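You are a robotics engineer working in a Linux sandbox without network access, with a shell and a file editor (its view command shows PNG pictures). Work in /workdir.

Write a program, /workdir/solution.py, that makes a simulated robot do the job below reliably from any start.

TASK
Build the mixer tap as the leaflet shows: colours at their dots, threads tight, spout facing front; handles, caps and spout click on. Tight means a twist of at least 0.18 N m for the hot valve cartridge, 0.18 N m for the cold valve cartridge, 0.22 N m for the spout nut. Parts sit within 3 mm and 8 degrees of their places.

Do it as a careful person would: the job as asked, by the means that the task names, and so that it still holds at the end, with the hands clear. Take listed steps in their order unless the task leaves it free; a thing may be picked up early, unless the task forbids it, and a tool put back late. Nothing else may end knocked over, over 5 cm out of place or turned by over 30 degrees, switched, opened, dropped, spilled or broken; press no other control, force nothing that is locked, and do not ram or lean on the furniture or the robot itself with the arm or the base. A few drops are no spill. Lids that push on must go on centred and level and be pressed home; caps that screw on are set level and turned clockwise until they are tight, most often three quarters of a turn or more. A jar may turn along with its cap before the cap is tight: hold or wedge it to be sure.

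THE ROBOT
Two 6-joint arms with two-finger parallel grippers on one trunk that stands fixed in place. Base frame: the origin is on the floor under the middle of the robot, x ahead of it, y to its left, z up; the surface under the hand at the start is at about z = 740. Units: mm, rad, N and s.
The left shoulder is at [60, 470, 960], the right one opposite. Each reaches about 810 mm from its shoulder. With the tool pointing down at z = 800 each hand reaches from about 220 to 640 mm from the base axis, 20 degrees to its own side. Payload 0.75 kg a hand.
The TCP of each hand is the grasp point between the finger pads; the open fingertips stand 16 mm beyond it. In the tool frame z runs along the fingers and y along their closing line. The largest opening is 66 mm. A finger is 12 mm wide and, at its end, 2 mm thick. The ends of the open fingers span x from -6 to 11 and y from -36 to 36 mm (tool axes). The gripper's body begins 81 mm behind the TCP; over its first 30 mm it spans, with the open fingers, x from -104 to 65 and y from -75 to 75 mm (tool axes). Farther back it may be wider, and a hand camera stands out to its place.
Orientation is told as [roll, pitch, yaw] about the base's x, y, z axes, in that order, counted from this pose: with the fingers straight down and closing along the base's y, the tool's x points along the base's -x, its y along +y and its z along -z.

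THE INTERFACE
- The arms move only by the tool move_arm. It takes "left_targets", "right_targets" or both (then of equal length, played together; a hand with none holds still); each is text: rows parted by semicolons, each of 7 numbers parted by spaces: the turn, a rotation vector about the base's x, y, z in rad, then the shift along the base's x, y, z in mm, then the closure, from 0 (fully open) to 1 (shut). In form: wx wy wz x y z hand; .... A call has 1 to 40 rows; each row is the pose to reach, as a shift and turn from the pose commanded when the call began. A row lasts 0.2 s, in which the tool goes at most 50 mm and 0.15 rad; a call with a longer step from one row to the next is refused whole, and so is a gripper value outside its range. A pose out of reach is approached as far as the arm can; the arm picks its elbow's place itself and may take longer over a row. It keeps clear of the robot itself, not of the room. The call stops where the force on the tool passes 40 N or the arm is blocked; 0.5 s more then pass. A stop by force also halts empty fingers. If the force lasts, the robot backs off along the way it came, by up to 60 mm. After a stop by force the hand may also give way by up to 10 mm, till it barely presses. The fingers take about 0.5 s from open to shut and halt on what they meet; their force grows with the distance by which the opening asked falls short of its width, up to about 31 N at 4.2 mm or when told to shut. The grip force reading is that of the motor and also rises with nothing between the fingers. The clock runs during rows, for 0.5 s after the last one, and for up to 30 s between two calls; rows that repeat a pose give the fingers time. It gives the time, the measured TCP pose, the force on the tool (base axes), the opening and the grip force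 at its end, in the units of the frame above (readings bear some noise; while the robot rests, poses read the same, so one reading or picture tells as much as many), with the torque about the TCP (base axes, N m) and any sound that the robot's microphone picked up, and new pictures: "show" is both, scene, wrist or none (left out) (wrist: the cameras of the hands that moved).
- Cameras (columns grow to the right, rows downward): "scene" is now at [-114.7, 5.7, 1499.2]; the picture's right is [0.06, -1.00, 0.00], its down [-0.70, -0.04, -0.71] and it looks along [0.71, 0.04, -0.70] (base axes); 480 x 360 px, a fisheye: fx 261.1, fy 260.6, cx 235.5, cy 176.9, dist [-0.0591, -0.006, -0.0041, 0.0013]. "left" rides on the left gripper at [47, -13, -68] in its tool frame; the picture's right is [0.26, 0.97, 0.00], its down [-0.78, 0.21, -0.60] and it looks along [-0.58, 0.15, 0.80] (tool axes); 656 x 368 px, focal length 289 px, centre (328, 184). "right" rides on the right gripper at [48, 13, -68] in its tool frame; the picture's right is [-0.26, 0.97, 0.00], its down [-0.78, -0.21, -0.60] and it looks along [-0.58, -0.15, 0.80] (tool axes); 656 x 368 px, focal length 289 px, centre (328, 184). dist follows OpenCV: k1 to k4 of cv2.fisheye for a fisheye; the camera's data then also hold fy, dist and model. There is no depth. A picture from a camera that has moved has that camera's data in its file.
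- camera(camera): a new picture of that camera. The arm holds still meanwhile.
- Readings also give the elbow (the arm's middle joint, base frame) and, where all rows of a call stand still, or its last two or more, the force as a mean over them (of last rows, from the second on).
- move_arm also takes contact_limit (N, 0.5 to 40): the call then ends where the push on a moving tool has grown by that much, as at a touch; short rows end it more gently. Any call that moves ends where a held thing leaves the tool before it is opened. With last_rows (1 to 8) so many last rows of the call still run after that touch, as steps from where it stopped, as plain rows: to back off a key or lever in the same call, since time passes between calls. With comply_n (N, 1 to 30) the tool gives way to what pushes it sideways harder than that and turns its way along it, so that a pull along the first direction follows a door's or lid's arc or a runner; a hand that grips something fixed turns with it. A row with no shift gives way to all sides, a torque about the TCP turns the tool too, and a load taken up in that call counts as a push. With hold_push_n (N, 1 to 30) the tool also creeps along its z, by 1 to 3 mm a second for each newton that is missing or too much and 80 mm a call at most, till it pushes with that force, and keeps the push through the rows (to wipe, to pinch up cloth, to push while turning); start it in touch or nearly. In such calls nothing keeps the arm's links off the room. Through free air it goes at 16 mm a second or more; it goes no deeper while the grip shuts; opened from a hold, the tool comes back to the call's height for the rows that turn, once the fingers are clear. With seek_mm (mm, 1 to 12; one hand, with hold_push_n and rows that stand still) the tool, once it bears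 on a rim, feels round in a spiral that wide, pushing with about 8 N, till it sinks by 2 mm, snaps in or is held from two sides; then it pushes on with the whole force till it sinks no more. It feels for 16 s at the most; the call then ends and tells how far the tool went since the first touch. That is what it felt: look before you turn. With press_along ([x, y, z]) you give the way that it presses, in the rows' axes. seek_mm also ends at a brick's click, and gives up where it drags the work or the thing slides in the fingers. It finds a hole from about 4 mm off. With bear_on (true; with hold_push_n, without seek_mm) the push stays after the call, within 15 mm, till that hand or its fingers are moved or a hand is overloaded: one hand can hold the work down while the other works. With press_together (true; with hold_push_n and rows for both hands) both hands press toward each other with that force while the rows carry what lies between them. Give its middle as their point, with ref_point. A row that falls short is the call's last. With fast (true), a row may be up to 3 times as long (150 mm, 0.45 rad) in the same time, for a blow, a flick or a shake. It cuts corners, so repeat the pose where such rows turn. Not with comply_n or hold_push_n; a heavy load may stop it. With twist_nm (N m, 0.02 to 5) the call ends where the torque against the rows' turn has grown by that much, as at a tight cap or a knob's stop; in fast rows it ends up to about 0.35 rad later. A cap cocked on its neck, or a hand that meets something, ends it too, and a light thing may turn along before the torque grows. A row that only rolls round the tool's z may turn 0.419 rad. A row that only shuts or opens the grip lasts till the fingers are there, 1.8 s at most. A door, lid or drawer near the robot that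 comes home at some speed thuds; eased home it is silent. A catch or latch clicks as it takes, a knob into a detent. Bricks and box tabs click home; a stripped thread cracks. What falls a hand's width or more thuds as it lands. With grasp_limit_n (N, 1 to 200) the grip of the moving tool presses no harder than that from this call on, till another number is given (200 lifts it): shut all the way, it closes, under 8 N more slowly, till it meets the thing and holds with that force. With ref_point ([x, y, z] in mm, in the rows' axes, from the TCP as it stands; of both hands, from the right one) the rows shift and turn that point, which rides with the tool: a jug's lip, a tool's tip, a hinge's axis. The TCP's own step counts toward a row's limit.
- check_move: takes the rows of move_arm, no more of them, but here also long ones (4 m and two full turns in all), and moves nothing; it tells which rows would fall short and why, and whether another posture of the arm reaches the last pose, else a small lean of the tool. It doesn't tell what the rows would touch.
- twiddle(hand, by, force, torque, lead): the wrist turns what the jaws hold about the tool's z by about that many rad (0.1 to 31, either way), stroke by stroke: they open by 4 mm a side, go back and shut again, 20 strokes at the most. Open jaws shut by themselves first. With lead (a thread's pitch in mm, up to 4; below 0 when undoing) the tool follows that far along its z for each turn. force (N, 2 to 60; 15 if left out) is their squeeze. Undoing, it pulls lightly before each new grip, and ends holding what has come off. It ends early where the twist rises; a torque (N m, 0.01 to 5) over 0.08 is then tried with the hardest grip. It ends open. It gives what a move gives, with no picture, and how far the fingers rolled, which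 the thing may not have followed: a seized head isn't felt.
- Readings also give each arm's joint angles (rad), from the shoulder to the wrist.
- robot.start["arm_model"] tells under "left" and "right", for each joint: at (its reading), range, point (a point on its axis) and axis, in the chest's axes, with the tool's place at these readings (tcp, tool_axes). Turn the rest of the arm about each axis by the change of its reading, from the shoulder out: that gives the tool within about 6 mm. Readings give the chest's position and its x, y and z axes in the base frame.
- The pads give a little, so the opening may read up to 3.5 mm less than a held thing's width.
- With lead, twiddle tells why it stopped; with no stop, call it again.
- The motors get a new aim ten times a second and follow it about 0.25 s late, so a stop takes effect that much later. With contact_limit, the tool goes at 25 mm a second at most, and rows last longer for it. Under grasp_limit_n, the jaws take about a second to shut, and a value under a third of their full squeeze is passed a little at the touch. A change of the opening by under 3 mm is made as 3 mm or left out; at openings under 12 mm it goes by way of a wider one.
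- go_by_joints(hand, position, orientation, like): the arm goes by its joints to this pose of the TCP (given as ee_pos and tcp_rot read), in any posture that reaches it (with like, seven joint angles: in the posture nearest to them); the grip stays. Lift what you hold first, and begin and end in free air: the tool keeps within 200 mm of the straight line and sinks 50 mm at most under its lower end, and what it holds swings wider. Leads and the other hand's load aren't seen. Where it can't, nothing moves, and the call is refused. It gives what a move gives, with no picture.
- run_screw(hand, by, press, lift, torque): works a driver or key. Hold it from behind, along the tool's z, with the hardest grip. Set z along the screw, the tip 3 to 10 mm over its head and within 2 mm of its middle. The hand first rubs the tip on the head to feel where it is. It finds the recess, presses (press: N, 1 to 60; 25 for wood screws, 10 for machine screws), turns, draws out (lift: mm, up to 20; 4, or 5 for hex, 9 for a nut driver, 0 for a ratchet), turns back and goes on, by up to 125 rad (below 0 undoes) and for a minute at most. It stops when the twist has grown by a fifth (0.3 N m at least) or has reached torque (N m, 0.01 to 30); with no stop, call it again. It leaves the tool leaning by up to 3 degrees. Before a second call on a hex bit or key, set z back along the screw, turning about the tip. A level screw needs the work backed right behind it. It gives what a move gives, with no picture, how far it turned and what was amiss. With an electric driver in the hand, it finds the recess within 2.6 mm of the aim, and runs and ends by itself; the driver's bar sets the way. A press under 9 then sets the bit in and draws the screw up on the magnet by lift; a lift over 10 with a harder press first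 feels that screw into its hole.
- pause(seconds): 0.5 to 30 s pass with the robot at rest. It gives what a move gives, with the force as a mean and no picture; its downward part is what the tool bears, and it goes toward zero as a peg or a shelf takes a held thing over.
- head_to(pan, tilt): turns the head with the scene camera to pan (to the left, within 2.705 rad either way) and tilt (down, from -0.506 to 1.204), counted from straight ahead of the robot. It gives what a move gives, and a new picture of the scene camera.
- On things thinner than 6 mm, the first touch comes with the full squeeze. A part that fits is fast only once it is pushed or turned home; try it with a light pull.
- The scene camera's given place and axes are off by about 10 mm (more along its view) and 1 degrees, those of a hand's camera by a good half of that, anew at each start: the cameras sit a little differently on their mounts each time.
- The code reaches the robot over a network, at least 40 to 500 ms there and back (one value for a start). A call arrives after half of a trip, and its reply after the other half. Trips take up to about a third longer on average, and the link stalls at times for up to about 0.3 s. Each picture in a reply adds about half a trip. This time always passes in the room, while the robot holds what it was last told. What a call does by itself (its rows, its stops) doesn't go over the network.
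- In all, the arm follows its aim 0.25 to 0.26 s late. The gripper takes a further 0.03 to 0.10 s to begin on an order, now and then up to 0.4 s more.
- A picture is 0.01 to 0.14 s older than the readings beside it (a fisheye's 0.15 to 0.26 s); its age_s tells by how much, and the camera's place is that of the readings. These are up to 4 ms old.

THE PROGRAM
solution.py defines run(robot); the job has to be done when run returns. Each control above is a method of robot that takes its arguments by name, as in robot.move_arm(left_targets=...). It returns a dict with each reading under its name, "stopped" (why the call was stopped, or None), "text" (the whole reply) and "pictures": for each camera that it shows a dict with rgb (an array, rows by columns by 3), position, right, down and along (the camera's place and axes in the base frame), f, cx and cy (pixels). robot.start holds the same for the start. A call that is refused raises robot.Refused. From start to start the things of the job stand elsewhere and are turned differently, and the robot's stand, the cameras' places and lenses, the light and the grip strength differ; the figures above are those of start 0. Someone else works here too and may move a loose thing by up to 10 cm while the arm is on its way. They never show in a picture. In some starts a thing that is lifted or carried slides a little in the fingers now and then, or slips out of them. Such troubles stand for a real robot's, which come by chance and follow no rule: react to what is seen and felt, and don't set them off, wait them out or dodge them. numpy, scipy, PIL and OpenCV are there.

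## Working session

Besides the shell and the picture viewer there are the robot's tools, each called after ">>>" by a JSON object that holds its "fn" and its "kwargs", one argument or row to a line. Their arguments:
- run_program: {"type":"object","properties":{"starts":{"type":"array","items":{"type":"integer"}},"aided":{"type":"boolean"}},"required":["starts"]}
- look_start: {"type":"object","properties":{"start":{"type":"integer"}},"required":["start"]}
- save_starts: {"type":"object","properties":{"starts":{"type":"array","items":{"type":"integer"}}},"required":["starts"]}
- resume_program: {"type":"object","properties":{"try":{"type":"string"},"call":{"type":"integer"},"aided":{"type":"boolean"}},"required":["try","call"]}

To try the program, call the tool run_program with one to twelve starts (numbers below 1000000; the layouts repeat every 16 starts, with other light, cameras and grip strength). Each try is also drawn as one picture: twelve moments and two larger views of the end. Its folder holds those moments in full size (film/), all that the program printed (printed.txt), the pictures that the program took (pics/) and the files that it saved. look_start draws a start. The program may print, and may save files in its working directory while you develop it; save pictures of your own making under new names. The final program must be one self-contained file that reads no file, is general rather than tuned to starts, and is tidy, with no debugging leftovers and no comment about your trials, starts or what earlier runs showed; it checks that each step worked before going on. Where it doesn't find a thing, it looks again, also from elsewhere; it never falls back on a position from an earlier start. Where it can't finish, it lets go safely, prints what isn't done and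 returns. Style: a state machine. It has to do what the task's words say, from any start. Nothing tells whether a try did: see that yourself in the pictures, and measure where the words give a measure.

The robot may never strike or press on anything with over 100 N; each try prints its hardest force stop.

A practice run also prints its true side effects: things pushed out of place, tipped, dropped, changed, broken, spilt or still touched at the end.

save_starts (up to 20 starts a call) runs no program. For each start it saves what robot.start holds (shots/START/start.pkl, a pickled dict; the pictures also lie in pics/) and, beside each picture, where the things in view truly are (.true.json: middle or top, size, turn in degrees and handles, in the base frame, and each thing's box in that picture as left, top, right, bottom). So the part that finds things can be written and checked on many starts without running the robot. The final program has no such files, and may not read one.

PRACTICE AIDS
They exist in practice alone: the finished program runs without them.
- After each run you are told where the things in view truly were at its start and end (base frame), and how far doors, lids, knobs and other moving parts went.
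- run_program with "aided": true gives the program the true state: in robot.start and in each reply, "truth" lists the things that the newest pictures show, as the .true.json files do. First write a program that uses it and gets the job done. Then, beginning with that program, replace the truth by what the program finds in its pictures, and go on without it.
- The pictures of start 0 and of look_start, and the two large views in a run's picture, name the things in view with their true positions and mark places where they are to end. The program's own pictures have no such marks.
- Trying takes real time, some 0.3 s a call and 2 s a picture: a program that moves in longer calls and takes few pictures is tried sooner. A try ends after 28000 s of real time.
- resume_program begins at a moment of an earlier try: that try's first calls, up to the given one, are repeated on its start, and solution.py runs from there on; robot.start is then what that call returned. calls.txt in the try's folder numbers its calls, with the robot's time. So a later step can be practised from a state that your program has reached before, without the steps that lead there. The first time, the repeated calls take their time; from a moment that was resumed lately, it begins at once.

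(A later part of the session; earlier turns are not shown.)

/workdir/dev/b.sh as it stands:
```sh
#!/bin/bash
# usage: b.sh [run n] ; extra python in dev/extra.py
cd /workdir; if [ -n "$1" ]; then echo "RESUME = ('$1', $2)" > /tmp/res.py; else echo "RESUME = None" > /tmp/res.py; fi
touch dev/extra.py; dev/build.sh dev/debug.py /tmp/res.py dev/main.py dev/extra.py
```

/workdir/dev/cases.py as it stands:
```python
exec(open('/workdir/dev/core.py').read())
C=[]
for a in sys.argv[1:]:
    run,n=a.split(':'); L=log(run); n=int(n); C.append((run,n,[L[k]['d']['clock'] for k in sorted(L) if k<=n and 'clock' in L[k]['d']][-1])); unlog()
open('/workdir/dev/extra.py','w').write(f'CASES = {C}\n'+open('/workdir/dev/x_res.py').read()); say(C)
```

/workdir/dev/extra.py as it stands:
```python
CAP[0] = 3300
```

```bash
cd /workdir && cat src/70_job.py
```

```text
# ---------------------------------------------------------------- the job

# Heights of a part's foot: where it is clear of the tap, where it must be in line, where it rests, where it is home.
Step = namedtuple('Step', 'name y clear entry rest home')
SCREWED = {'red cartridge': .18, 'blue cartridge': .18, 'nut': .22}
CLICKED = ('handle', 'cap', 'spout')
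THREAD_TURN = 18.7
ATTEMPTS = 15


def leaflet_steps(hot):
    ports = {'red': hot, 'blue': -hot}.items()
    return [*(Step('seal', y, 49.4, 49.4, 49.7, 46.2) for _, y in ports),
            *(Step(colour + ' cartridge', y, 53.2, 49.4, 43.3, 38.3) for colour, y in ports),
            Step('gland ring', 0, 60.2, 60.2, 57.5, 57.8),
            Step('nut', 0, 63.3, 63.3, 53.8, 47.8),
            *(Step('shroud', y, 99.6, 63.5, 41.5, 41.5) for _, y in ports),
            *(Step(colour + ' handle', y, 99.6, 99.6, 87.5, 86) for colour, y in ports),
            *(Step(colour + ' cap', y, 115.5, 115.5, 112, 110) for colour, y in ports),
            Step('spout', 0, 68.5, 68.5, 44.5, 43)]


State = Enum('State', 'BEGIN SURVEY CHOOSE FETCH TUG CARRY INSERT RELEASE LAY_DOWN SCREW NUDGE INSPECT RECOVER FINISH END')


class Job:
    """The state machine. Each state is a method that does its work and names the next state."""

    def __init__(self, robot):
        self.robot = robot
        self.arms = [Arm(robot, 'left'), Arm(robot, 'right')]
        self.bench = None
        self.steps = leaflet_steps(PORT)
        self.arm = self.move = self.held = self.gripped = self.origin = None
        self.start_step()

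    def start_step(self):
        self.shunned, self.setbacks, self.fixes, self.misses, self.daring = [], 0, 0, 0, 0
        self.placed, self.turned, self.fast = None, 0.0, False

    def run(self, state=State.BEGIN):
        while state != State.END:
            try:
                state = getattr(self, state.name.lower())()
            except (Setback, self.robot.Refused) as setback:
                print(f'{state.name}: {setback}')
                self.setbacks += 1
                state = State.END if state == State.FINISH else State.FINISH if self.setbacks > 2 * ATTEMPTS else State.RECOVER

    # ------------------------------------------------------------ the states

    def begin(self):
        for arm in self.arms:
            arm.anchor(arm.joints_for(park_pose(arm)))
        self.bench = Bench(*self.overview())
        self.steps = leaflet_steps(self.bench.hot)
        for arm in self.arms:
            self.calibrate(arm)
        self.scout(self.bench.named('stand')[0].middle, 0)
        return State.SURVEY

    def survey(self):
        """Finds the parts that are missing: the head camera gives clues, and the hand cameras follow them up."""
        self.use(None)
        bench, overview = self.bench, self.overview()
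        bench.review(*overview)
        shaded = [apply(bench.body.place, [x, y, 0]) for x in (-90, 90) for y in (-130, 0, 130)]
        for swing in 0, 45, -45:
            known = len(bench.things)
            for spot in sorted(bench.clues(*overview) + shaded * bool(swing), key=lambda spot: -spot[1]):
                if bench.missing() and all(norm((thing.middle - spot)[:2]) > 30 for thing in bench.things[known:]):
                    self.scout(spot, (swing + wrap(23 * self.setbacks, 60)) * DEG)
        if not [thing for thing in bench.loose() if thing.name == self.step.name]:
            bench.dropped.update(bench.missing())
            raise Setback(f'the {self.step.name} was not found')
        return State.CHOOSE

    def choose(self):
        """Plans the next move: of a part that the growing tap would shut in, or else of the step's own part."""
        self.move = self.rescue()
        parts = [thing for thing in self.bench.loose() if thing.name == self.step.name]
        parts = [part for part in parts if norm((part.middle - self.seat(0)[:3, 3])[:2]) < 30] or parts
        if not self.move.arm and not parts:
            return State.SURVEY
        if not self.move.arm:
            self.move = self.best_move(parts, self.step, direct=parts[0].on_table or parts[0].name not in RINGS)
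        if not self.move.arm and self.setbacks:
            self.daring = 2
            self.move = cheapest([self.planner(part).tug(part) for part in parts if part.on_table], Move())
        if not self.move.arm:
            self.bench.forget([part.middle for part in parts], 100)
            raise Setback(f'neither hand can get the {self.step.name} to its place')
        return State.FETCH

    def fetch(self):
        arm, part, pick = self.move.arm, self.move.thing, self.move.pick
        self.use(arm)
        arm.opening = self.planner(part).opening(pick, part)
        self.travel(self.approach(pick))
        view, believed, planned = arm.look(), part.place, self.planner(part).crowding(arm, pick, part)
        self.see_fixtures(view)
        self.misses += 1
        if not self.see_part(view, part):
            if part.on_table or self.misses > 2 and not self.fast:
                self.bench.things.remove(part)
            raise Setback(f'the {part.name} is not where it was')
        shift = twist_of(part.place @ inv(believed), part.middle)
        pick = part.place @ inv(believed) @ pick
        crowded = self.planner(part).crowding(arm, pick, part) > planned + 2.5
        if norm(shift[3:]) > 6 or norm(shift[:3]) > 12 * DEG or crowded:
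            if self.misses > 6:
                raise Setback(f'the views of the {part.name} disagree')
            return State.CHOOSE
        arm.come(pick, apply(inv(pick), part.middle))
        if self.move.target is None:
            return State.TUG
        arm.close(part.kind.grip)
        self.gripped, arm.snapped = Thing(part.name, inv(arm.tool) @ part.place), False
        self.gripped.place[1, 3] -= self.gripped.middle[1]
        self.held, self.origin, self.daring, self.misses = self.gripped, part.place, 0, 0
        self.bench.things.remove(part)
        if self.fast or part.name == 'spout' and upright(part.place):
            tilt = np.r_[np.cross(part.place[:3, 2], UP), 0, 0, 0]
            arm.draw(displacement(tilt, apply(part.place, 15 * UP)) @ arm.tool, self.tip, 32)
        self.placed, self.fast = None, False
        arm.glide(raised(arm.tool, 25))
        return State.CARRY if self.move.fits else State.LAY_DOWN

    def tug(self):
        """Pulls a part that no hand can take as it lies a little way into the open, to be looked for anew."""
        arm, part = self.arm, self.move.thing
        self.bench.things.remove(part)
        self.bench.dropped.add(part.name)
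        self.setbacks += 1
        arm.set_fingers(0, grasp_limit_n=10)
        arm.come(self.move.put @ inv(self.move.pick) @ arm.tool, apply(inv(arm.tool), part.middle), 2)
        return State.RECOVER

    def carry(self):
        self.travel(peering(self.arm, self.aim(self.step.clear + 22)))
        view = self.arm.look()
        self.see_held(view)
        if not self.see_body(view):
            raise Setback("the tap's body was not seen")
        return State.INSERT

    def insert(self):
        arm, step = self.arm, self.step
        hover = step.entry + 2.5 + 2 * norm(self.move.put[:2, 2])
        if norm(turn_of(arm.tool @ inv(self.aim(0)))) > 10 * DEG:
            self.travel(self.aim(step.clear + 22))
        arm.come(self.aim(hover + 4), self.tip, 1)
        view = arm.look()
        self.see_held(view)
        self.see_body(view, reach=0)
        arm.sink(self.aim(hover + 3), self.tip)
        arm.settle(self.aim(hover), self.tip, .5)
        if arm.sink(self.aim(step.rest), self.tip) > max(3.5, (step.entry - step.rest) / 2):
            raise Setback(f'the {step.name} does not go in')
        if step.name.endswith(CLICKED):
            arm.press(self.tip, 33)
            if not arm.snapped:
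                raise Setback(f'the {step.name} does not click')
        return State.RELEASE

    def release(self):
        self.placed, self.turned, self.fast = self.move.thing, 0.0, self.step.name.endswith(CLICKED)
        self.let_go(self.seat(self.step.rest if self.step.name in SCREWED else self.step.home))
        return State.INSPECT

    def lay_down(self):
        arm, target = self.arm, self.move.target
        self.travel(seated(self.held, raised(target, 50), self.move.put))
        self.see_held(arm.look())
        tool = seated(self.held, target, self.move.put)
        tool = raised(tool, max(0, TABLE + 1 - apply(tool, fingers(arm.width))[:, 2].min()))
        arm.come(raised(tool, 8), self.held.middle, 1.5)
        arm.sink(tool, self.held.middle)
        self.let_go(target)
        self.setbacks += 1
        if self.setbacks >= ATTEMPTS:
            return State.FINISH
        if self.move.thing.name in self.bench.dropped:
            self.bench.things.remove(self.move.thing)
            return State.SURVEY
        return State.CHOOSE

    def screw(self):
        part, step = self.placed, self.step
        _, arm, lean, turns = self.planner(part).stroke(part)
        if not arm:
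            raise Setback(f'neither hand can turn the {part.name}')
        self.use(arm)
        arm.opening = part.kind.opening
        self.travel(self.approach(grasp(part.kind, part.place, turns[0], lean)))
        self.see_body(arm.look())
        firm = 0
        while firm < 3:
            if self.turned > 2 * THREAD_TURN:
                raise Setback(f'the {part.name} does not get tight')
            start = grasp(part.kind, part.place, turns[0], lean)
            point = apply(inv(start), part.middle)
            arm.come(raised(start, 1), point, 1.2)
            arm.close(part.kind.grip)
            low, last = arm.miss(start, point)[2], 0
            for last in range(2, len(turns), 2):
                self.turned += 2 * NOTCH
                part.place = self.seat(np.interp(self.turned, [0, THREAD_TURN], [step.rest, step.home]))
                tools = [raised(grasp(part.kind, part.place, turn, lean), low) for turn in turns[last - 1:last + 1]]
                arm.bear(tools, point, 3 if self.turned < 7 else 0, 1)
                if self.turned > .85 * THREAD_TURN:
                    margin = np.interp(self.turned - THREAD_TURN, [5, 12], [.07, .02])
                    slipping = norm(arm.miss(tools[-1], point)[:2]) > 5
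                    firm += (arm.twist > SCREWED[part.name] + margin) + 2 * slipping
                if firm >= 3:
                    break
            arm.set_fingers(part.kind.opening)
            if firm < 3:
                arm.follow([arm.joints_for(raised(grasp(part.kind, part.place, turn, lean), 8))
                            for turn in turns[last::-1]])
        part.place, self.fast = self.seat(step.home), True
        arm.glide(self.approach(arm.tool))
        return State.INSPECT

    def nudge(self):
        """Centres a ring that hangs on its collar, by a light pinch that takes in the round seat under it."""
        ring, seat = self.placed, Thing(self.step.name, self.seat(self.step.home - 4))
        _, arm, _, tool, *_ = self.planner(ring).pinch(seat, ring.middle - seat.middle)
        if not arm:
            raise Setback(f'neither hand can centre the {ring.name}')
        self.use(arm)
        arm.opening = ring.kind.opening + 4
        self.travel(self.approach(tool))
        self.see_body(arm.look())
        arm.come(tool, apply(inv(tool), seat.middle))
        arm.set_fingers(0, grasp_limit_n=6)
        arm.set_fingers(ring.kind.opening + 4)
        ring.place = self.seat(self.step.home)
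        arm.glide(self.approach(arm.tool))
        return State.INSPECT

    def inspect(self):
        """Checks that the part sits where it was put."""
        part = self.placed
        error = self.measure(part)
        if error is None and not self.fast:
            self.placed = None
            self.bench.things.remove(part)
            self.bench.dropped.add(part.name)
            raise Setback(f'the {part.name} is not on the tap')
        if error is not None:
            aside, above, found = norm(error[3:5]), error[5], displacement(error, part.middle) @ part.place
            amiss = max(aside, 2 * above) > 1.1 + self.fixes / 5 if part.name in RINGS else max(aside, abs(above)) > 3
            if (amiss or norm(error[:2]) > 6 * DEG) and not self.fast:
                part.place, self.fixes = found, self.fixes + 1
                if part.name in RINGS and aside < 5 and self.fixes % 3:
                    return State.NUDGE
                self.placed = None
                raise Setback(f'the {part.name} does not sit on the tap')
            if abs(error[2]) > 4 * DEG and self.fixes < 3:
                part.place, self.fixes = found, self.fixes + 1
                return State.CHOOSE
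        if part.name in SCREWED and not self.fast:
            return State.SCREW
        part.fitted = True
        self.steps.pop(0)
        self.start_step()
        return State.CHOOSE if self.steps else State.FINISH

    def recover(self):
        """Gets the hand free, and takes up the step again."""
        arm = self.arm
        if not self.bench or not all(arm.calibrated for arm in self.arms):
            return State.BEGIN if self.setbacks < 3 else State.FINISH
        if self.move and self.move.arm:
            self.shunned.append(self.move.put if self.held else self.move.pick)
        if self.held and (self.fast or arm.snapped and self.step.name.endswith(CLICKED)):
            self.release()
        if self.held and not arm.holds(self.held.kind.grip):
            self.bench.dropped.add(self.held.name)
            self.held = None
        if arm:
            if not self.held and arm.width > 1:
                arm.set_fingers(max(arm.opening, min(arm.width + 14, OPENING)))
            if arm.tool[2, 3] < TABLE + 200:
                arm.glide(raised(arm.tool if self.held else self.approach(arm.tool), 45))
            for each in self.arms if arm.adrift else ():
                each.anchor(each.q)
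        if self.held:
            self.misses += 1
            if self.move.fits and self.misses < 4:
                return State.CARRY
            self.move = self.move._replace(put=self.move.pick, target=self.origin, fits=False)
            return State.LAY_DOWN
        return State.FINISH if self.setbacks >= ATTEMPTS else State.INSPECT if self.placed else State.SURVEY

    def finish(self):
        for step in self.steps:
            print(f'Not done: the {step.name}')
        if self.held:
            self.arm.glide(seated(self.held, self.origin, self.move.pick))
            self.let_go(self.origin)
        self.use(None)
        return State.END

    # ------------------------------------------------------------ planning

    def best_move(self, parts, step, direct=True):
        """The cheapest move of one of some parts. Where there is none, the hand may come nearer to things."""
        for spacing, self.daring in (10, 0), (4, 0), (4, 2), (4, 4):
            move = cheapest([self.planner(part).move(part, self.seat(step.rest, step), self.bench.free_spots(part),
                                                     spacing, direct) for part in parts], Move())
            if move.arm and (spacing < 10 or move.cost < 6 + RELAY_COST * (not move.fits)):
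                break
        return move

    def rescue(self):
        """A move that brings a part forward which would be hard to get at when its turn comes, if there is one."""
        for part in self.bench.loose():
            turn = max(index * (step.name == part.name) for index, step in enumerate(self.steps))
            if part.handy or not turn:
                continue
            self.daring = 0
            now, later = self.planner(part), self.planner(part)
            later.things = [thing for thing in now.things if thing.name not in [step.name for step in self.steps[:turn]]]
            later.things += [Thing(step.name, self.seat(step.home, step)) for step in self.steps[:turn]]
            cost = later.ease(part)
            part.handy = cost < RELAY_COST + 1
            if not part.handy and now.ease(part) + RELAY_COST <= cost:
                move = self.best_move([part], self.steps[turn], direct=False)
                if move.arm:
                    return move
        return Move()

    # ------------------------------------------------------------ moving

    @property
    def step(self):
        return self.steps[0]

    def seat(self, height, step=None):
        return self.bench.body.place @ pose([0, (step or self.step).y, height])

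    @property
    def tip(self):
        """The point of the held part that has to find its way: its foot, or the hole in a shroud's top."""
        return apply(self.held.place, UP * (38 if self.held.name == 'shroud' else 0))

    def aim(self, height):
        """The tool pose that has the held part's foot at a height over its seat."""
        return seated(self.held, self.seat(height), self.move.put)

    def planner(self, but=None):
        uncharted = [] if all(arm.calibrated for arm in self.arms) else [Thing('uncharted', pose([500, 0, TABLE]))]
        return Planner([thing for thing in self.bench.things if thing is not but] + uncharted,
                       self.arms, self.shunned, self.daring)

    def use(self, arm):
        """Lets one arm work, with the other one out of its way."""
        if self.arm and self.arm is not arm:
            self.travel(park_pose(self.arm))
        self.arm = arm

    def approach(self, tool):
        starts = [self.planner().approach(self.arm, tool, self.arm.opening, room) for room in (14, 9, 4)]
        return next((start for start in starts if start is not None), raised(tool, 40))

    def travel(self, goal):
        load = apply(self.held.place, self.held.kind.corners) if self.held else NO_LOAD
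        self.arm.follow(self.planner().way(self.arm, goal, load))

    def let_go(self, place):
        arm, part = self.arm, self.move.thing
        arm.relax()
        arm.set_fingers(part.kind.opening)
        part.place, self.held = place, None
        self.bench.things.append(part)
        arm.glide(self.approach(arm.tool))

    # ------------------------------------------------------------ looking

    def overview(self):
        return plan_view(self.robot.head_to(pan=0, tilt=.9)['pictures']['scene'])

    def visit(self, arms, target, distance, swing):
        """Takes a picture of a place from about that distance."""
        for farther in 1, 1.15, 1.3, 1.5:
            choices = {arm: self.planner().vantage(arm, target, distance * farther, swing) for arm in arms}
            arm = min(arms, key=lambda arm: choices[arm].cost - 1.5 * (arm is self.arm))
            if choices[arm].tool is not None:
                self.use(arm)
                arm.opening = OPENING
                self.travel(choices[arm].tool)
                return arm.look()
        raise Setback('no hand can look at a place')

    def calibrate(self, arm):
        """Learns the camera's colours, its mount and the arm's errors from views of the tap's body."""
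        body, fingers_seen = self.bench.body, False
        for swing in np.array([0, 35, -35, 15, -15]) * DEG:
            view = self.visit([arm], body.middle, 330, swing)
            arm.gain = arm.gain * table_gain(view.rgb[self.bench.bare(view, arm.camera)])
            fingers_seen = fingers_seen or arm.find_own_fingers(arm.look())
            if fingers_seen and self.see_body(arm.look(), reach=70, turns=np.arange(-9, 10, 3) * DEG):
                break
        else:
            raise Setback(f'the {arm.side} camera did not find its fingers and the body')
        arm.calibrated = True
        for swing in np.array([45, -45]) * DEG:
            self.see_body(self.visit([arm], body.middle, 250, swing), reach=20)

    def scout(self, spot, swing):
        view = self.visit(self.arms, spot, 190 if self.bench.dropped else 230, swing)
        self.see_fixtures(view)
        self.bench.discover(view, self.arm.camera)

    def masked(self, view, but):
        """The view without the pixels in which other things, or what is held, may hide a thing."""
        view, camera = copy.copy(view), self.arm.camera
        others = [thing for thing in self.bench.things if thing is not but and
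                  (but is self.bench.body or norm(apply(camera, thing.middle)) < norm(apply(camera, but.middle)))]
        shells = [shape for thing in others if thing is not self.bench.body for shape in thing.shells()]
        view.hidden = view.hidden | view.cover(shells, camera, 3)
        if self.held:
            view.hidden |= view.cover(self.held.shells(), self.arm.eye, 5)
        return view

    def see_body(self, view, **search):
        body = self.bench.body
        return self.arm.sight(self.masked(view, body), body.shapes(self.arm.camera), body.middle, **search) is not None

    def see_fixtures(self, view):
        self.see_body(view)
        for thing in self.bench.things:
            if thing.name in ('block', 'stand') and view.shows(apply(self.arm.camera, thing.middle)):
                self.see_part(view, thing)
        in_stand = self.bench.named('stand')[0].place @ SPOUT_IN_STAND
        for spout in self.bench.named('spout'):
            if upright(spout.place) and norm(spout.place - in_stand) < 40:
                spout.place = in_stand

    def see_part(self, view, part):
        """Finds a thing near its believed place and corrects that. Tells whether it was found."""
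        shift = self.arm.sight(self.masked(view, part), part.shapes(self.arm.camera), part.middle, leeway(part, 5), 24,
                               .4 if part.name in self.bench.dropped else .5, spins=spins(part))
        if shift is not None:
            part.place = shift @ part.place
        return shift is not None

    def measure(self, part):
        """The twist that takes a part on the tap from its believed place to its true one, or None if it is not seen."""
        spin = np.r_[UP * (part.kind.symmetry != ROUND) * 10 * DEG, 0, 0, 0]
        expected = spread([2, 2, .01], 2) + np.outer(spin, spin) + 4 * slides(part).T @ slides(part)
        starts = [*spins(part), *3 * slides(part), *7 * slides(part)]
        weights, twists = [], []
        for swing in np.array([50, -50, 0, 90, -90]) * DEG:
            view = self.visit([self.arm] if self.arm else self.arms, part.middle, 170, swing)
            camera = self.arm.camera if self.see_body(view) else None
            if camera is not None:
                match = locate(self.masked(view, part), part.shapes(camera, True), camera, part.middle, expected, 12,
                               spins=starts)
                if match.share > .6 and match.count > 15:
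                    weights.append(inv(uncertainty(match, camera, part.middle, part.kind.extent) + spread(0, .2)))
                    twists.append(weights[-1] @ match.twist)
            if len(weights) == 2:
                return np.linalg.solve(sum(weights), sum(twists))
        return None

    def see_held(self, view):
        """Corrects the held part's place in the hand."""
        part, eye = self.gripped, self.arm.eye
        if not self.arm.holds(part.kind.grip):
            raise Setback(f'the {part.name} has left the fingers')
        spin = np.r_[part.place[:3, 2] * (part.kind.symmetry != ROUND) * 8 * DEG, 0, 0, 0]
        tall = part.name == 'spout'
        expected = spread([.4, 3 if tall else 1.5, .4], [1.2, .4, 1.2]) + np.outer(spin, spin)
        shapes = moved(part.shapes(eye, True), np.diag([1, part.kind.grip.squash, 1, 1]))
        slips = [np.r_[0, angle * DEG, 0, -drop * part.place[:3, 2]]
                 for angle in (-12, -8, -5, -2.5, 0, 2.5, 5, 8, 12) for drop in (0, 7, 14, 21) if tall]
        match = locate(view, shapes, eye, part.middle, 9 * expected, 30, spins=spins(part) + slips, enough=.7 if tall else .85)
        if match.share > .55:
            noise = uncertainty(match, eye, part.middle, part.kind.extent)
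            if match.twist @ np.linalg.solve(expected + noise, match.twist) > 12:
                expected = 20 * expected
            twist = expected @ np.linalg.solve(expected + noise, match.twist)
            self.held = Thing(part.name, displacement(twist, part.middle) @ part.place)


def park_pose(arm):
    return pose([170, 690 * arm.sign, 1080], attitude(1.1 * arm.sign, 0))


def run(robot):
    Job(robot).run()
```

```bash
cd /workdir && python3 dev/cases.py 071_start97:788; dev/b.sh; cat dev/x_res.py; cat dev/main.py
```

```text
[('071_start97', 788, 1730.8)]
2029 solution.py
CAP[0] = 900
_main = main
def main(r):
    global RESUME
    RESUME = min(CASES, key=lambda c: abs(c[2] - r.start['clock']))[:2]
    first = []
    def stop(job, name):
        first.append(len(job.steps))
        return len(job.steps) < first[0] or name == 'screw'
    STOP[0] = stop
    _main(r)
def hl(T):
    z = T[:3, 2]; h = bearing(np.cross(T[:3, 1], UP)); return f'h{h / DEG:.0f} l{np.arcsin(z @ [np.cos(h), np.sin(h), 0]) / DEG:.0f}'
def clock(): return next((e['d']['clock'] for e in LOG[::-1] if 'clock' in e['d']), 0)
T0 = time.time(); CAP = [2400]; JOB = [None]; STOP = [None]; VERB = [0]
def wrap_state(name):
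    f = getattr(Job, name)
    def g(self):
        JOB[0] = self
        if 'rescue' not in self.__dict__ and name in ('choose', 'fetch', 'carry', 'insert', 'screw', 'inspect', 'recover', 'survey'):
            for a in self.arms: a.reply = {k: v for k, v in a.reply.items() if k != 'pictures'}
            if not os.path.exists(f'state{SPY[0].n:04d}.pkl'): save_state((self, name))
        if name != 'finish' and time.time() - T0 > CAP[0]: say('REAL TIME CAP'); return State.END
        if STOP[0] and STOP[0](self, name): return State.FINISH if name != 'finish' else f(self)
        print(f'[{SPY[0].n}] t={clock():.0f} {name.upper()}', self.steps[0].name if self.steps else '')
        t = time.process_time(); r = f(self)
        if name == 'choose' and self.move and self.move.arm:
            m = self.move; print(f'    plan {m.arm.side} {m.cost:.1f} at {m.thing.middle.round()} pick {hl(m.pick)} put {hl(m.put)} to {(m.put if m.target is None else m.target)[:3, 3].round()}{" TUG" * (m.target is None)} cpu {time.process_time() - t:.1f}')
        if name == 'inspect' and SPY[0].truth: print('    truth', [(t['name'], t['centre'], t['tilt'], t['yaw']) for t in SPY[0].truth if self.move.thing.name.split()[-1] in t['name']])
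        return r
    setattr(Job, name, g)
_measure = Job.measure
def measure(self, part):
    e = _measure(self, part); print('    measured', part.name, e if e is None else (np.round(e[:3] / DEG, 1), np.round(e[3:], 1))); return e
Job.measure = measure
for _s in State:
    if _s != State.END: wrap_state(_s.name.lower())
def wrap_arm(name):
    f = getattr(Arm, name)
    def g(self, *a, **k):
        r = f(self, *a, **k); job = JOB[0]; txt = ''
        if name == 'press': txt = str(self.snapped)
        if name in ('come', 'sink', 'settle'): txt = f'miss {self.miss(a[0], a[1]).round(1)} a{norm(turn_of(self.tool @ inv(a[0]))) / DEG:.1f}'
        if name == 'bear': txt = f'F{a[2]}'
        if job.held and job.move.fits: P = inv(job.seat(0)) @ self.tool @ job.held.place; txt = (txt if name in ('bear', 'press') else '') + f' foot {P[:3, 3].round(1)} tilt {np.arccos(P[2, 2]) / DEG:.1f}'
        if sys._getframe(1).f_code.co_name == 'screw' and not VERB[0]:
            if name == 'come': print(f'\n  [{SPY[0].n}] stroke z{self.miss(a[0], a[1])[2]:.1f}', end=' ')
            if name == 'bear': m = self.miss(a[0][-1], a[1]); print(f'{self.twist * 100:.0f}' + (f'(xy{norm(m[:2]):.1f})' if norm(m[:2]) > 1.5 else '') + (f'(z{m[2]:.1f})' if abs(m[2]) > 1.2 else ''), end=' ')
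        elif name == 'close': print(f'  [{SPY[0].n}] close w', self.width)
        elif name != 'settle' or sys._getframe(1).f_code.co_name != 'come':
            print(f'  [{SPY[0].n}] {name}', txt, *(('lag', np.round((self.command - self.q) * 1e3).astype(int).tolist(), 'F', self.force.round().astype(int).tolist(), 'w', self.width) if VERB[0] else ()))
        return r
    setattr(Arm, name, g)
for _n in 'come', 'settle', 'sink', 'press', 'bear', 'close': wrap_arm(_n)
def main(r):
    if RESUME:
        job, state = load_state(*RESUME); job.robot = r; r.n = RESUME[1]
        for a in job.arms: a.robot = r
        state = State[state.upper()]
    else: job, state = Job(r), State.BEGIN
    try: job.run(state)
    finally: say('left', [s.name for s in job.steps], 'clock', round(clock()))
```

>>> {"fn": "resume_program", "kwargs": {
  "try": "071_start97",
  "call": 788,
  "aided": true
}}

```text
start 97: the program ran to its end; ended at 1731 s after 0 calls; force stops 0; side effects: hk spout is still touched; picture: runs/072_start97/film.png
truly, at the start (base frame, mm): valve seal middle [601.0, -165.0, 743.0], turned 35.0 degrees; chrome shroud middle [371.0, -180.0, 759.0], turned 60.0 degrees; valve seal middle [345.0, -57.0, 743.0], turned -18.0 degrees; chrome shroud middle [626.0, -240.0, 759.0], turned -161.0 degrees; nylon gland ring middle [337.0, -379.0, 743.0], turned 126.0 degrees; spout nut middle [496.0, -343.0, 750.0], turned -104.0 degrees; swan neck spout middle [539.0, -460.0, 835.0], turned -90.0 degrees; hot valve cartridge middle [324.0, 174.0, 753.0], turned 149.0 degrees; cold valve cartridge middle [263.0, 84.0, 753.0], turned -32.0 degrees; hot cross handle middle [435.0, 252.0, 755.0], turned 9.0 degrees; cold cross handle middle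 [602.0, -363.0, 755.0], turned 38.0 degrees; cold index cap middle [669.0, -352.0, 746.0], turned 79.0 degrees; leaflet middle [774.0, -25.0, 873.0], turned -92.0 degrees
truly, at the end (base frame, mm): chrome shroud middle [490.0, -74.0, 801.0], turned -19.0 degrees; valve seal middle [490.0, -74.0, 790.0], turned -66.0 degrees; chrome shroud middle [491.0, -226.0, 801.0], turned -122.0 degrees; spout nut middle [490.0, -150.0, 798.0], turned -110.0 degrees; swan neck spout middle [544.0, -455.0, 886.0], turned -91.0 degrees; hot valve cartridge middle [490.0, -74.0, 809.0], turned 85.0 degrees; hot cross handle middle [490.0, -74.0, 841.0], turned -90.0 degrees; cold cross handle middle [490.0, -226.0, 841.0], turned 0.0 degrees
REAL TIME CAP
left ['spout'] clock 0
real 0 cpu 1 calls 788
```

>>> {"fn": "resume_program", "kwargs": {
  "try": "071_start97",
  "call": 788,
  "aided": true
}}

```text
start 97: the program ran to its end; ended at 1963 s after 112 calls; force stops 0; side effects: none; picture: runs/073_start97/film.png
truly, at the start (base frame, mm): valve seal middle [601.0, -165.0, 743.0], turned 35.0 degrees; chrome shroud middle [371.0, -180.0, 759.0], turned 60.0 degrees; valve seal middle [345.0, -57.0, 743.0], turned -18.0 degrees; chrome shroud middle [626.0, -240.0, 759.0], turned -161.0 degrees; nylon gland ring middle [337.0, -379.0, 743.0], turned 126.0 degrees; spout nut middle [496.0, -343.0, 750.0], turned -104.0 degrees; swan neck spout middle [539.0, -460.0, 835.0], turned -90.0 degrees; hot valve cartridge middle [324.0, 174.0, 753.0], turned 149.0 degrees; cold valve cartridge middle [263.0, 84.0, 753.0], turned -32.0 degrees; hot cross handle middle [435.0, 252.0, 755.0], turned 9.0 degrees; cold cross handle middle [602.0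, -363.0, 755.0], turned 38.0 degrees; cold index cap middle [669.0, -352.0, 746.0], turned 79.0 degrees; leaflet middle [774.0, -25.0, 873.0], turned -92.0 degrees
truly, at the end (base frame, mm): chrome shroud middle [490.0, -74.0, 801.0], turned -19.0 degrees; chrome shroud middle [491.0, -226.0, 801.0], turned -122.0 degrees; spout nut middle [490.0, -150.0, 798.0], turned -110.0 degrees; swan neck spout middle [453.0, -137.0, 865.0], turned -110.0 degrees; hot cross handle middle [490.0, -74.0, 841.0], turned -90.0 degrees; cold cross handle middle [490.0, -226.0, 841.0], turned 0.0 degrees
left [] clock 1963
real 212 cpu 23 calls 900
```

```bash
cd /workdir && cat runs/073_start97/out.txt | cut -c1-220 | head -80; ls runs/073_start97/pics | tail -30
```

```text
[788] t=0 CARRY spout
  [790] fit see_held 0.52 93 r[-3.1 -8.8  3.3] t[-7.9 -1.  12.2]
  [790] fit see_body 1.00 136 r[-0.1 -0.  -0.1] t[ 0.1 -0.4  0.3]
[790] t=1735 INSERT spout
INSERT: the right hand did not get to its place
[794] t=1744 RECOVER spout
[795] t=1747 CARRY spout
  [797] fit see_held 0.50 80 r[ 1.9 -5.9 -3.8] t[ 0.9 -1.7  0. ]
  [797] fit see_body 1.00 140 r[ 0. -0. -0.] t[0.1 0.2 0.1]
[797] t=1749 INSERT spout
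INSERT: the right hand did not get to its place
[801] t=1758 RECOVER spout
[802] t=1760 CARRY spout
  [804] fit see_held 0.58 85 r[ 0.  -9.1  4.7] t[-0.2 -0.4  1.5]
  [804] fit see_body 1.00 114 r[-0. -0.  0.] t[ 0.1 -0.1  0. ]
[804] t=1763 INSERT spout
  [809] come  foot [ 0.3 -0.2 75.9] tilt 0.4
  [810] fit see_held 0.57 64 r[-3.7  8.5  4.8] t[ 1.6 -2.2 -1.2]
  [810] fit see_body 0.88 84 r[-0.  -0.1 -0. ] t[ 0.4 -0.1  0.3]
  [811] sink  foot [ 0.  13.7 71.5] tilt 14.2
  [815] settle  foot [ 1.   1.9 66. ] tilt 11.4
  [817] sink  foot [ 1.1  1.5 65.8] tilt 11.1
INSERT: the spout does not go in
[817] t=1788 RECOVER spout
[818] t=1790 CARRY spout
  [820] fit see_held 0.49 68 r[-5.2 -7.2  3.8] t[-2.3  1.1 -6.2]
  [820] fit see_body 0.84 130 r[0.  0.  0.1] t[ 0.1 -0.1  0.2]
[820] t=1792 INSERT spout
  [824] come  foot [ 1.   0.5 75.5] tilt 0.6
  [825] fit see_held 0.36 55 r[0.3 0.8 1.4] t[3.3 0.5 3.2]
  [825] fit see_body 0.83 126 r[ 0.  0. -0.] t[-0.3 -0.  -0. ]
  [825] sink  foot [ 1.3  0.5 75.5] tilt 0.6
  [828] settle  foot [ 0.9 -0.4 70.4] tilt 0.2
  [834] sink  foot [ 0.4  0.8 61.6] tilt 0.6
INSERT: the spout does not go in
[834] t=1818 RECOVER spout
[835] t=1820 LAY_DOWN spout
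  [837] fit see_held 0.54 75 r[-6.  -1.1  7.6] t[ 0.9 -1.1 -2.8]
LAY_DOWN: the right hand did not get to its place
[843] t=1840 RECOVER spout
[844] t=1842 LAY_DOWN spout
  [846] fit see_held 0.36 60 r[ 3.3 -0.3 -4.5] t[-12.7   0.   10.6]
  [849] come miss [-0.5  0.1  0.9] a0.3
  [854] sink miss [ 0.5 -2.  -0.9] a0.8
[857] t=1864 CHOOSE spout
    plan right 3.5 at [ 570. -452.  847.] pick h101 l39 put h101 l40 to [ 478. -144.  784.] cpu 0.5
[857] t=1864 FETCH spout
  [859] fit see_body 0.85 58 r[ 0.3 -0.  -0.2] t[1.9 1.9 2.3]
  [859] fit see_part 1.00 47 r[ 0.1 -0.   0.2] t[-2.4  3.7  0.5]
  [859] fit see_part 0.56 46 r[-0.3  0.4 -5.1] t[-0.4  1.3  1. ]
  [862] come miss [-0.1 -0.5 -1.4] a0.3
  [863] close w 19.2
  [864] bear F-3 foot [  90.7 -305.4   23.9] tilt 0.9
  [865] bear F-3 foot [  90.9 -304.1   33.7] tilt 1.0
  [866] bear F-3 foot [  92.6 -302.7   46.4] tilt 1.3
[867] t=1888 CARRY spout
  [869] fit see_held 0.70 60 r[ 6.3 11.2  5.9] t[ 0.7 -0.  -0.2]
  [869] fit see_body 1.00 88 r[ 0.   0.  -0.1] t[0.  0.1 0.4]
[869] t=1892 INSERT spout
  [873] come  foot [ 1.1 -0.6 74.8] tilt 0.4
  [874] fit see_held 0.73 58 r[-0.6 11.4 -1. ] t[ 0.5 -0.  -0. ]
  [874] fit see_body 1.00 8 r[ 0.1 -0.   0. ] t[0.  0.3 0.2]
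  [874] sink  foot [ 1.4 -0.5 75.1] tilt 0.7
  [876] settle  foot [ 0.9 -0.4 70.6] tilt 4.2
  [885] sink  foot [-0.3  0.7 45. ] tilt 4.8
  [886] ~~ heard: snap
  [886] press True foot [-2.1 -4.9 41.3] tilt 5.0
[886] t=1925 RELEASE spout
[889] t=1931 INSPECT spout
  [891] fit see_body 0.99 154 r[-0.1  0.1  0.1] t[-0.5 -0.5  0.4]
  [891] fit measure 0.62 80 r[ 0.2 -0.   3.3] t[-0.1  0.3  1.1]
  [893] fit see_body 0.87 131 r[ 0.  -0.   0.1] t[-0.1  0.4 -0.3]
  [893] fit measure 0.39 28 r[-1.4  0.   4. ] t[-0.8  1.8 -0.8]
  [895] fit see_body 0.78 88 r[-0. -0.  0.] t[-0.1 -0.2 -0.3]
  [895] fit measure 0.49 52 r[-0.8  0.1  0.8] t[ 0.4  0.4 -0.1]
  [897] fit see_body 1.00 136 r[-0.   0.1  0.1] t[-0.7 -0.1  0.2]
  [897] fit measure 0.59 73 r[-0.8 -0.7  1.3] t[-0.2  0.6  1.1]
  [899] fit see_body 0.70 45 r[-0.  0.  0.] t[-0.1 -0.   0.1]
  [899] fit measure 0.44 60 r[ 0.2 -0.4 -0.7] t[ 0.2 -0.5 -0.1]
    measured spout None
859_right.json
859_right.png
866_right.json
866_right.png
872_right.json
872_right.png
882_right.json
882_right.png
887_right.json
887_right.png
900_right.json
900_right.png
909_right.json
909_right.png
922_right.json
922_right.png
932_right.json
932_right.png
937_right.json
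937_right.png
955_right.json
955_right.png
957_right.json
957_right.png
959_right.json
959_right.png
961_right.json
961_right.png
963_right.json
963_right.png
```

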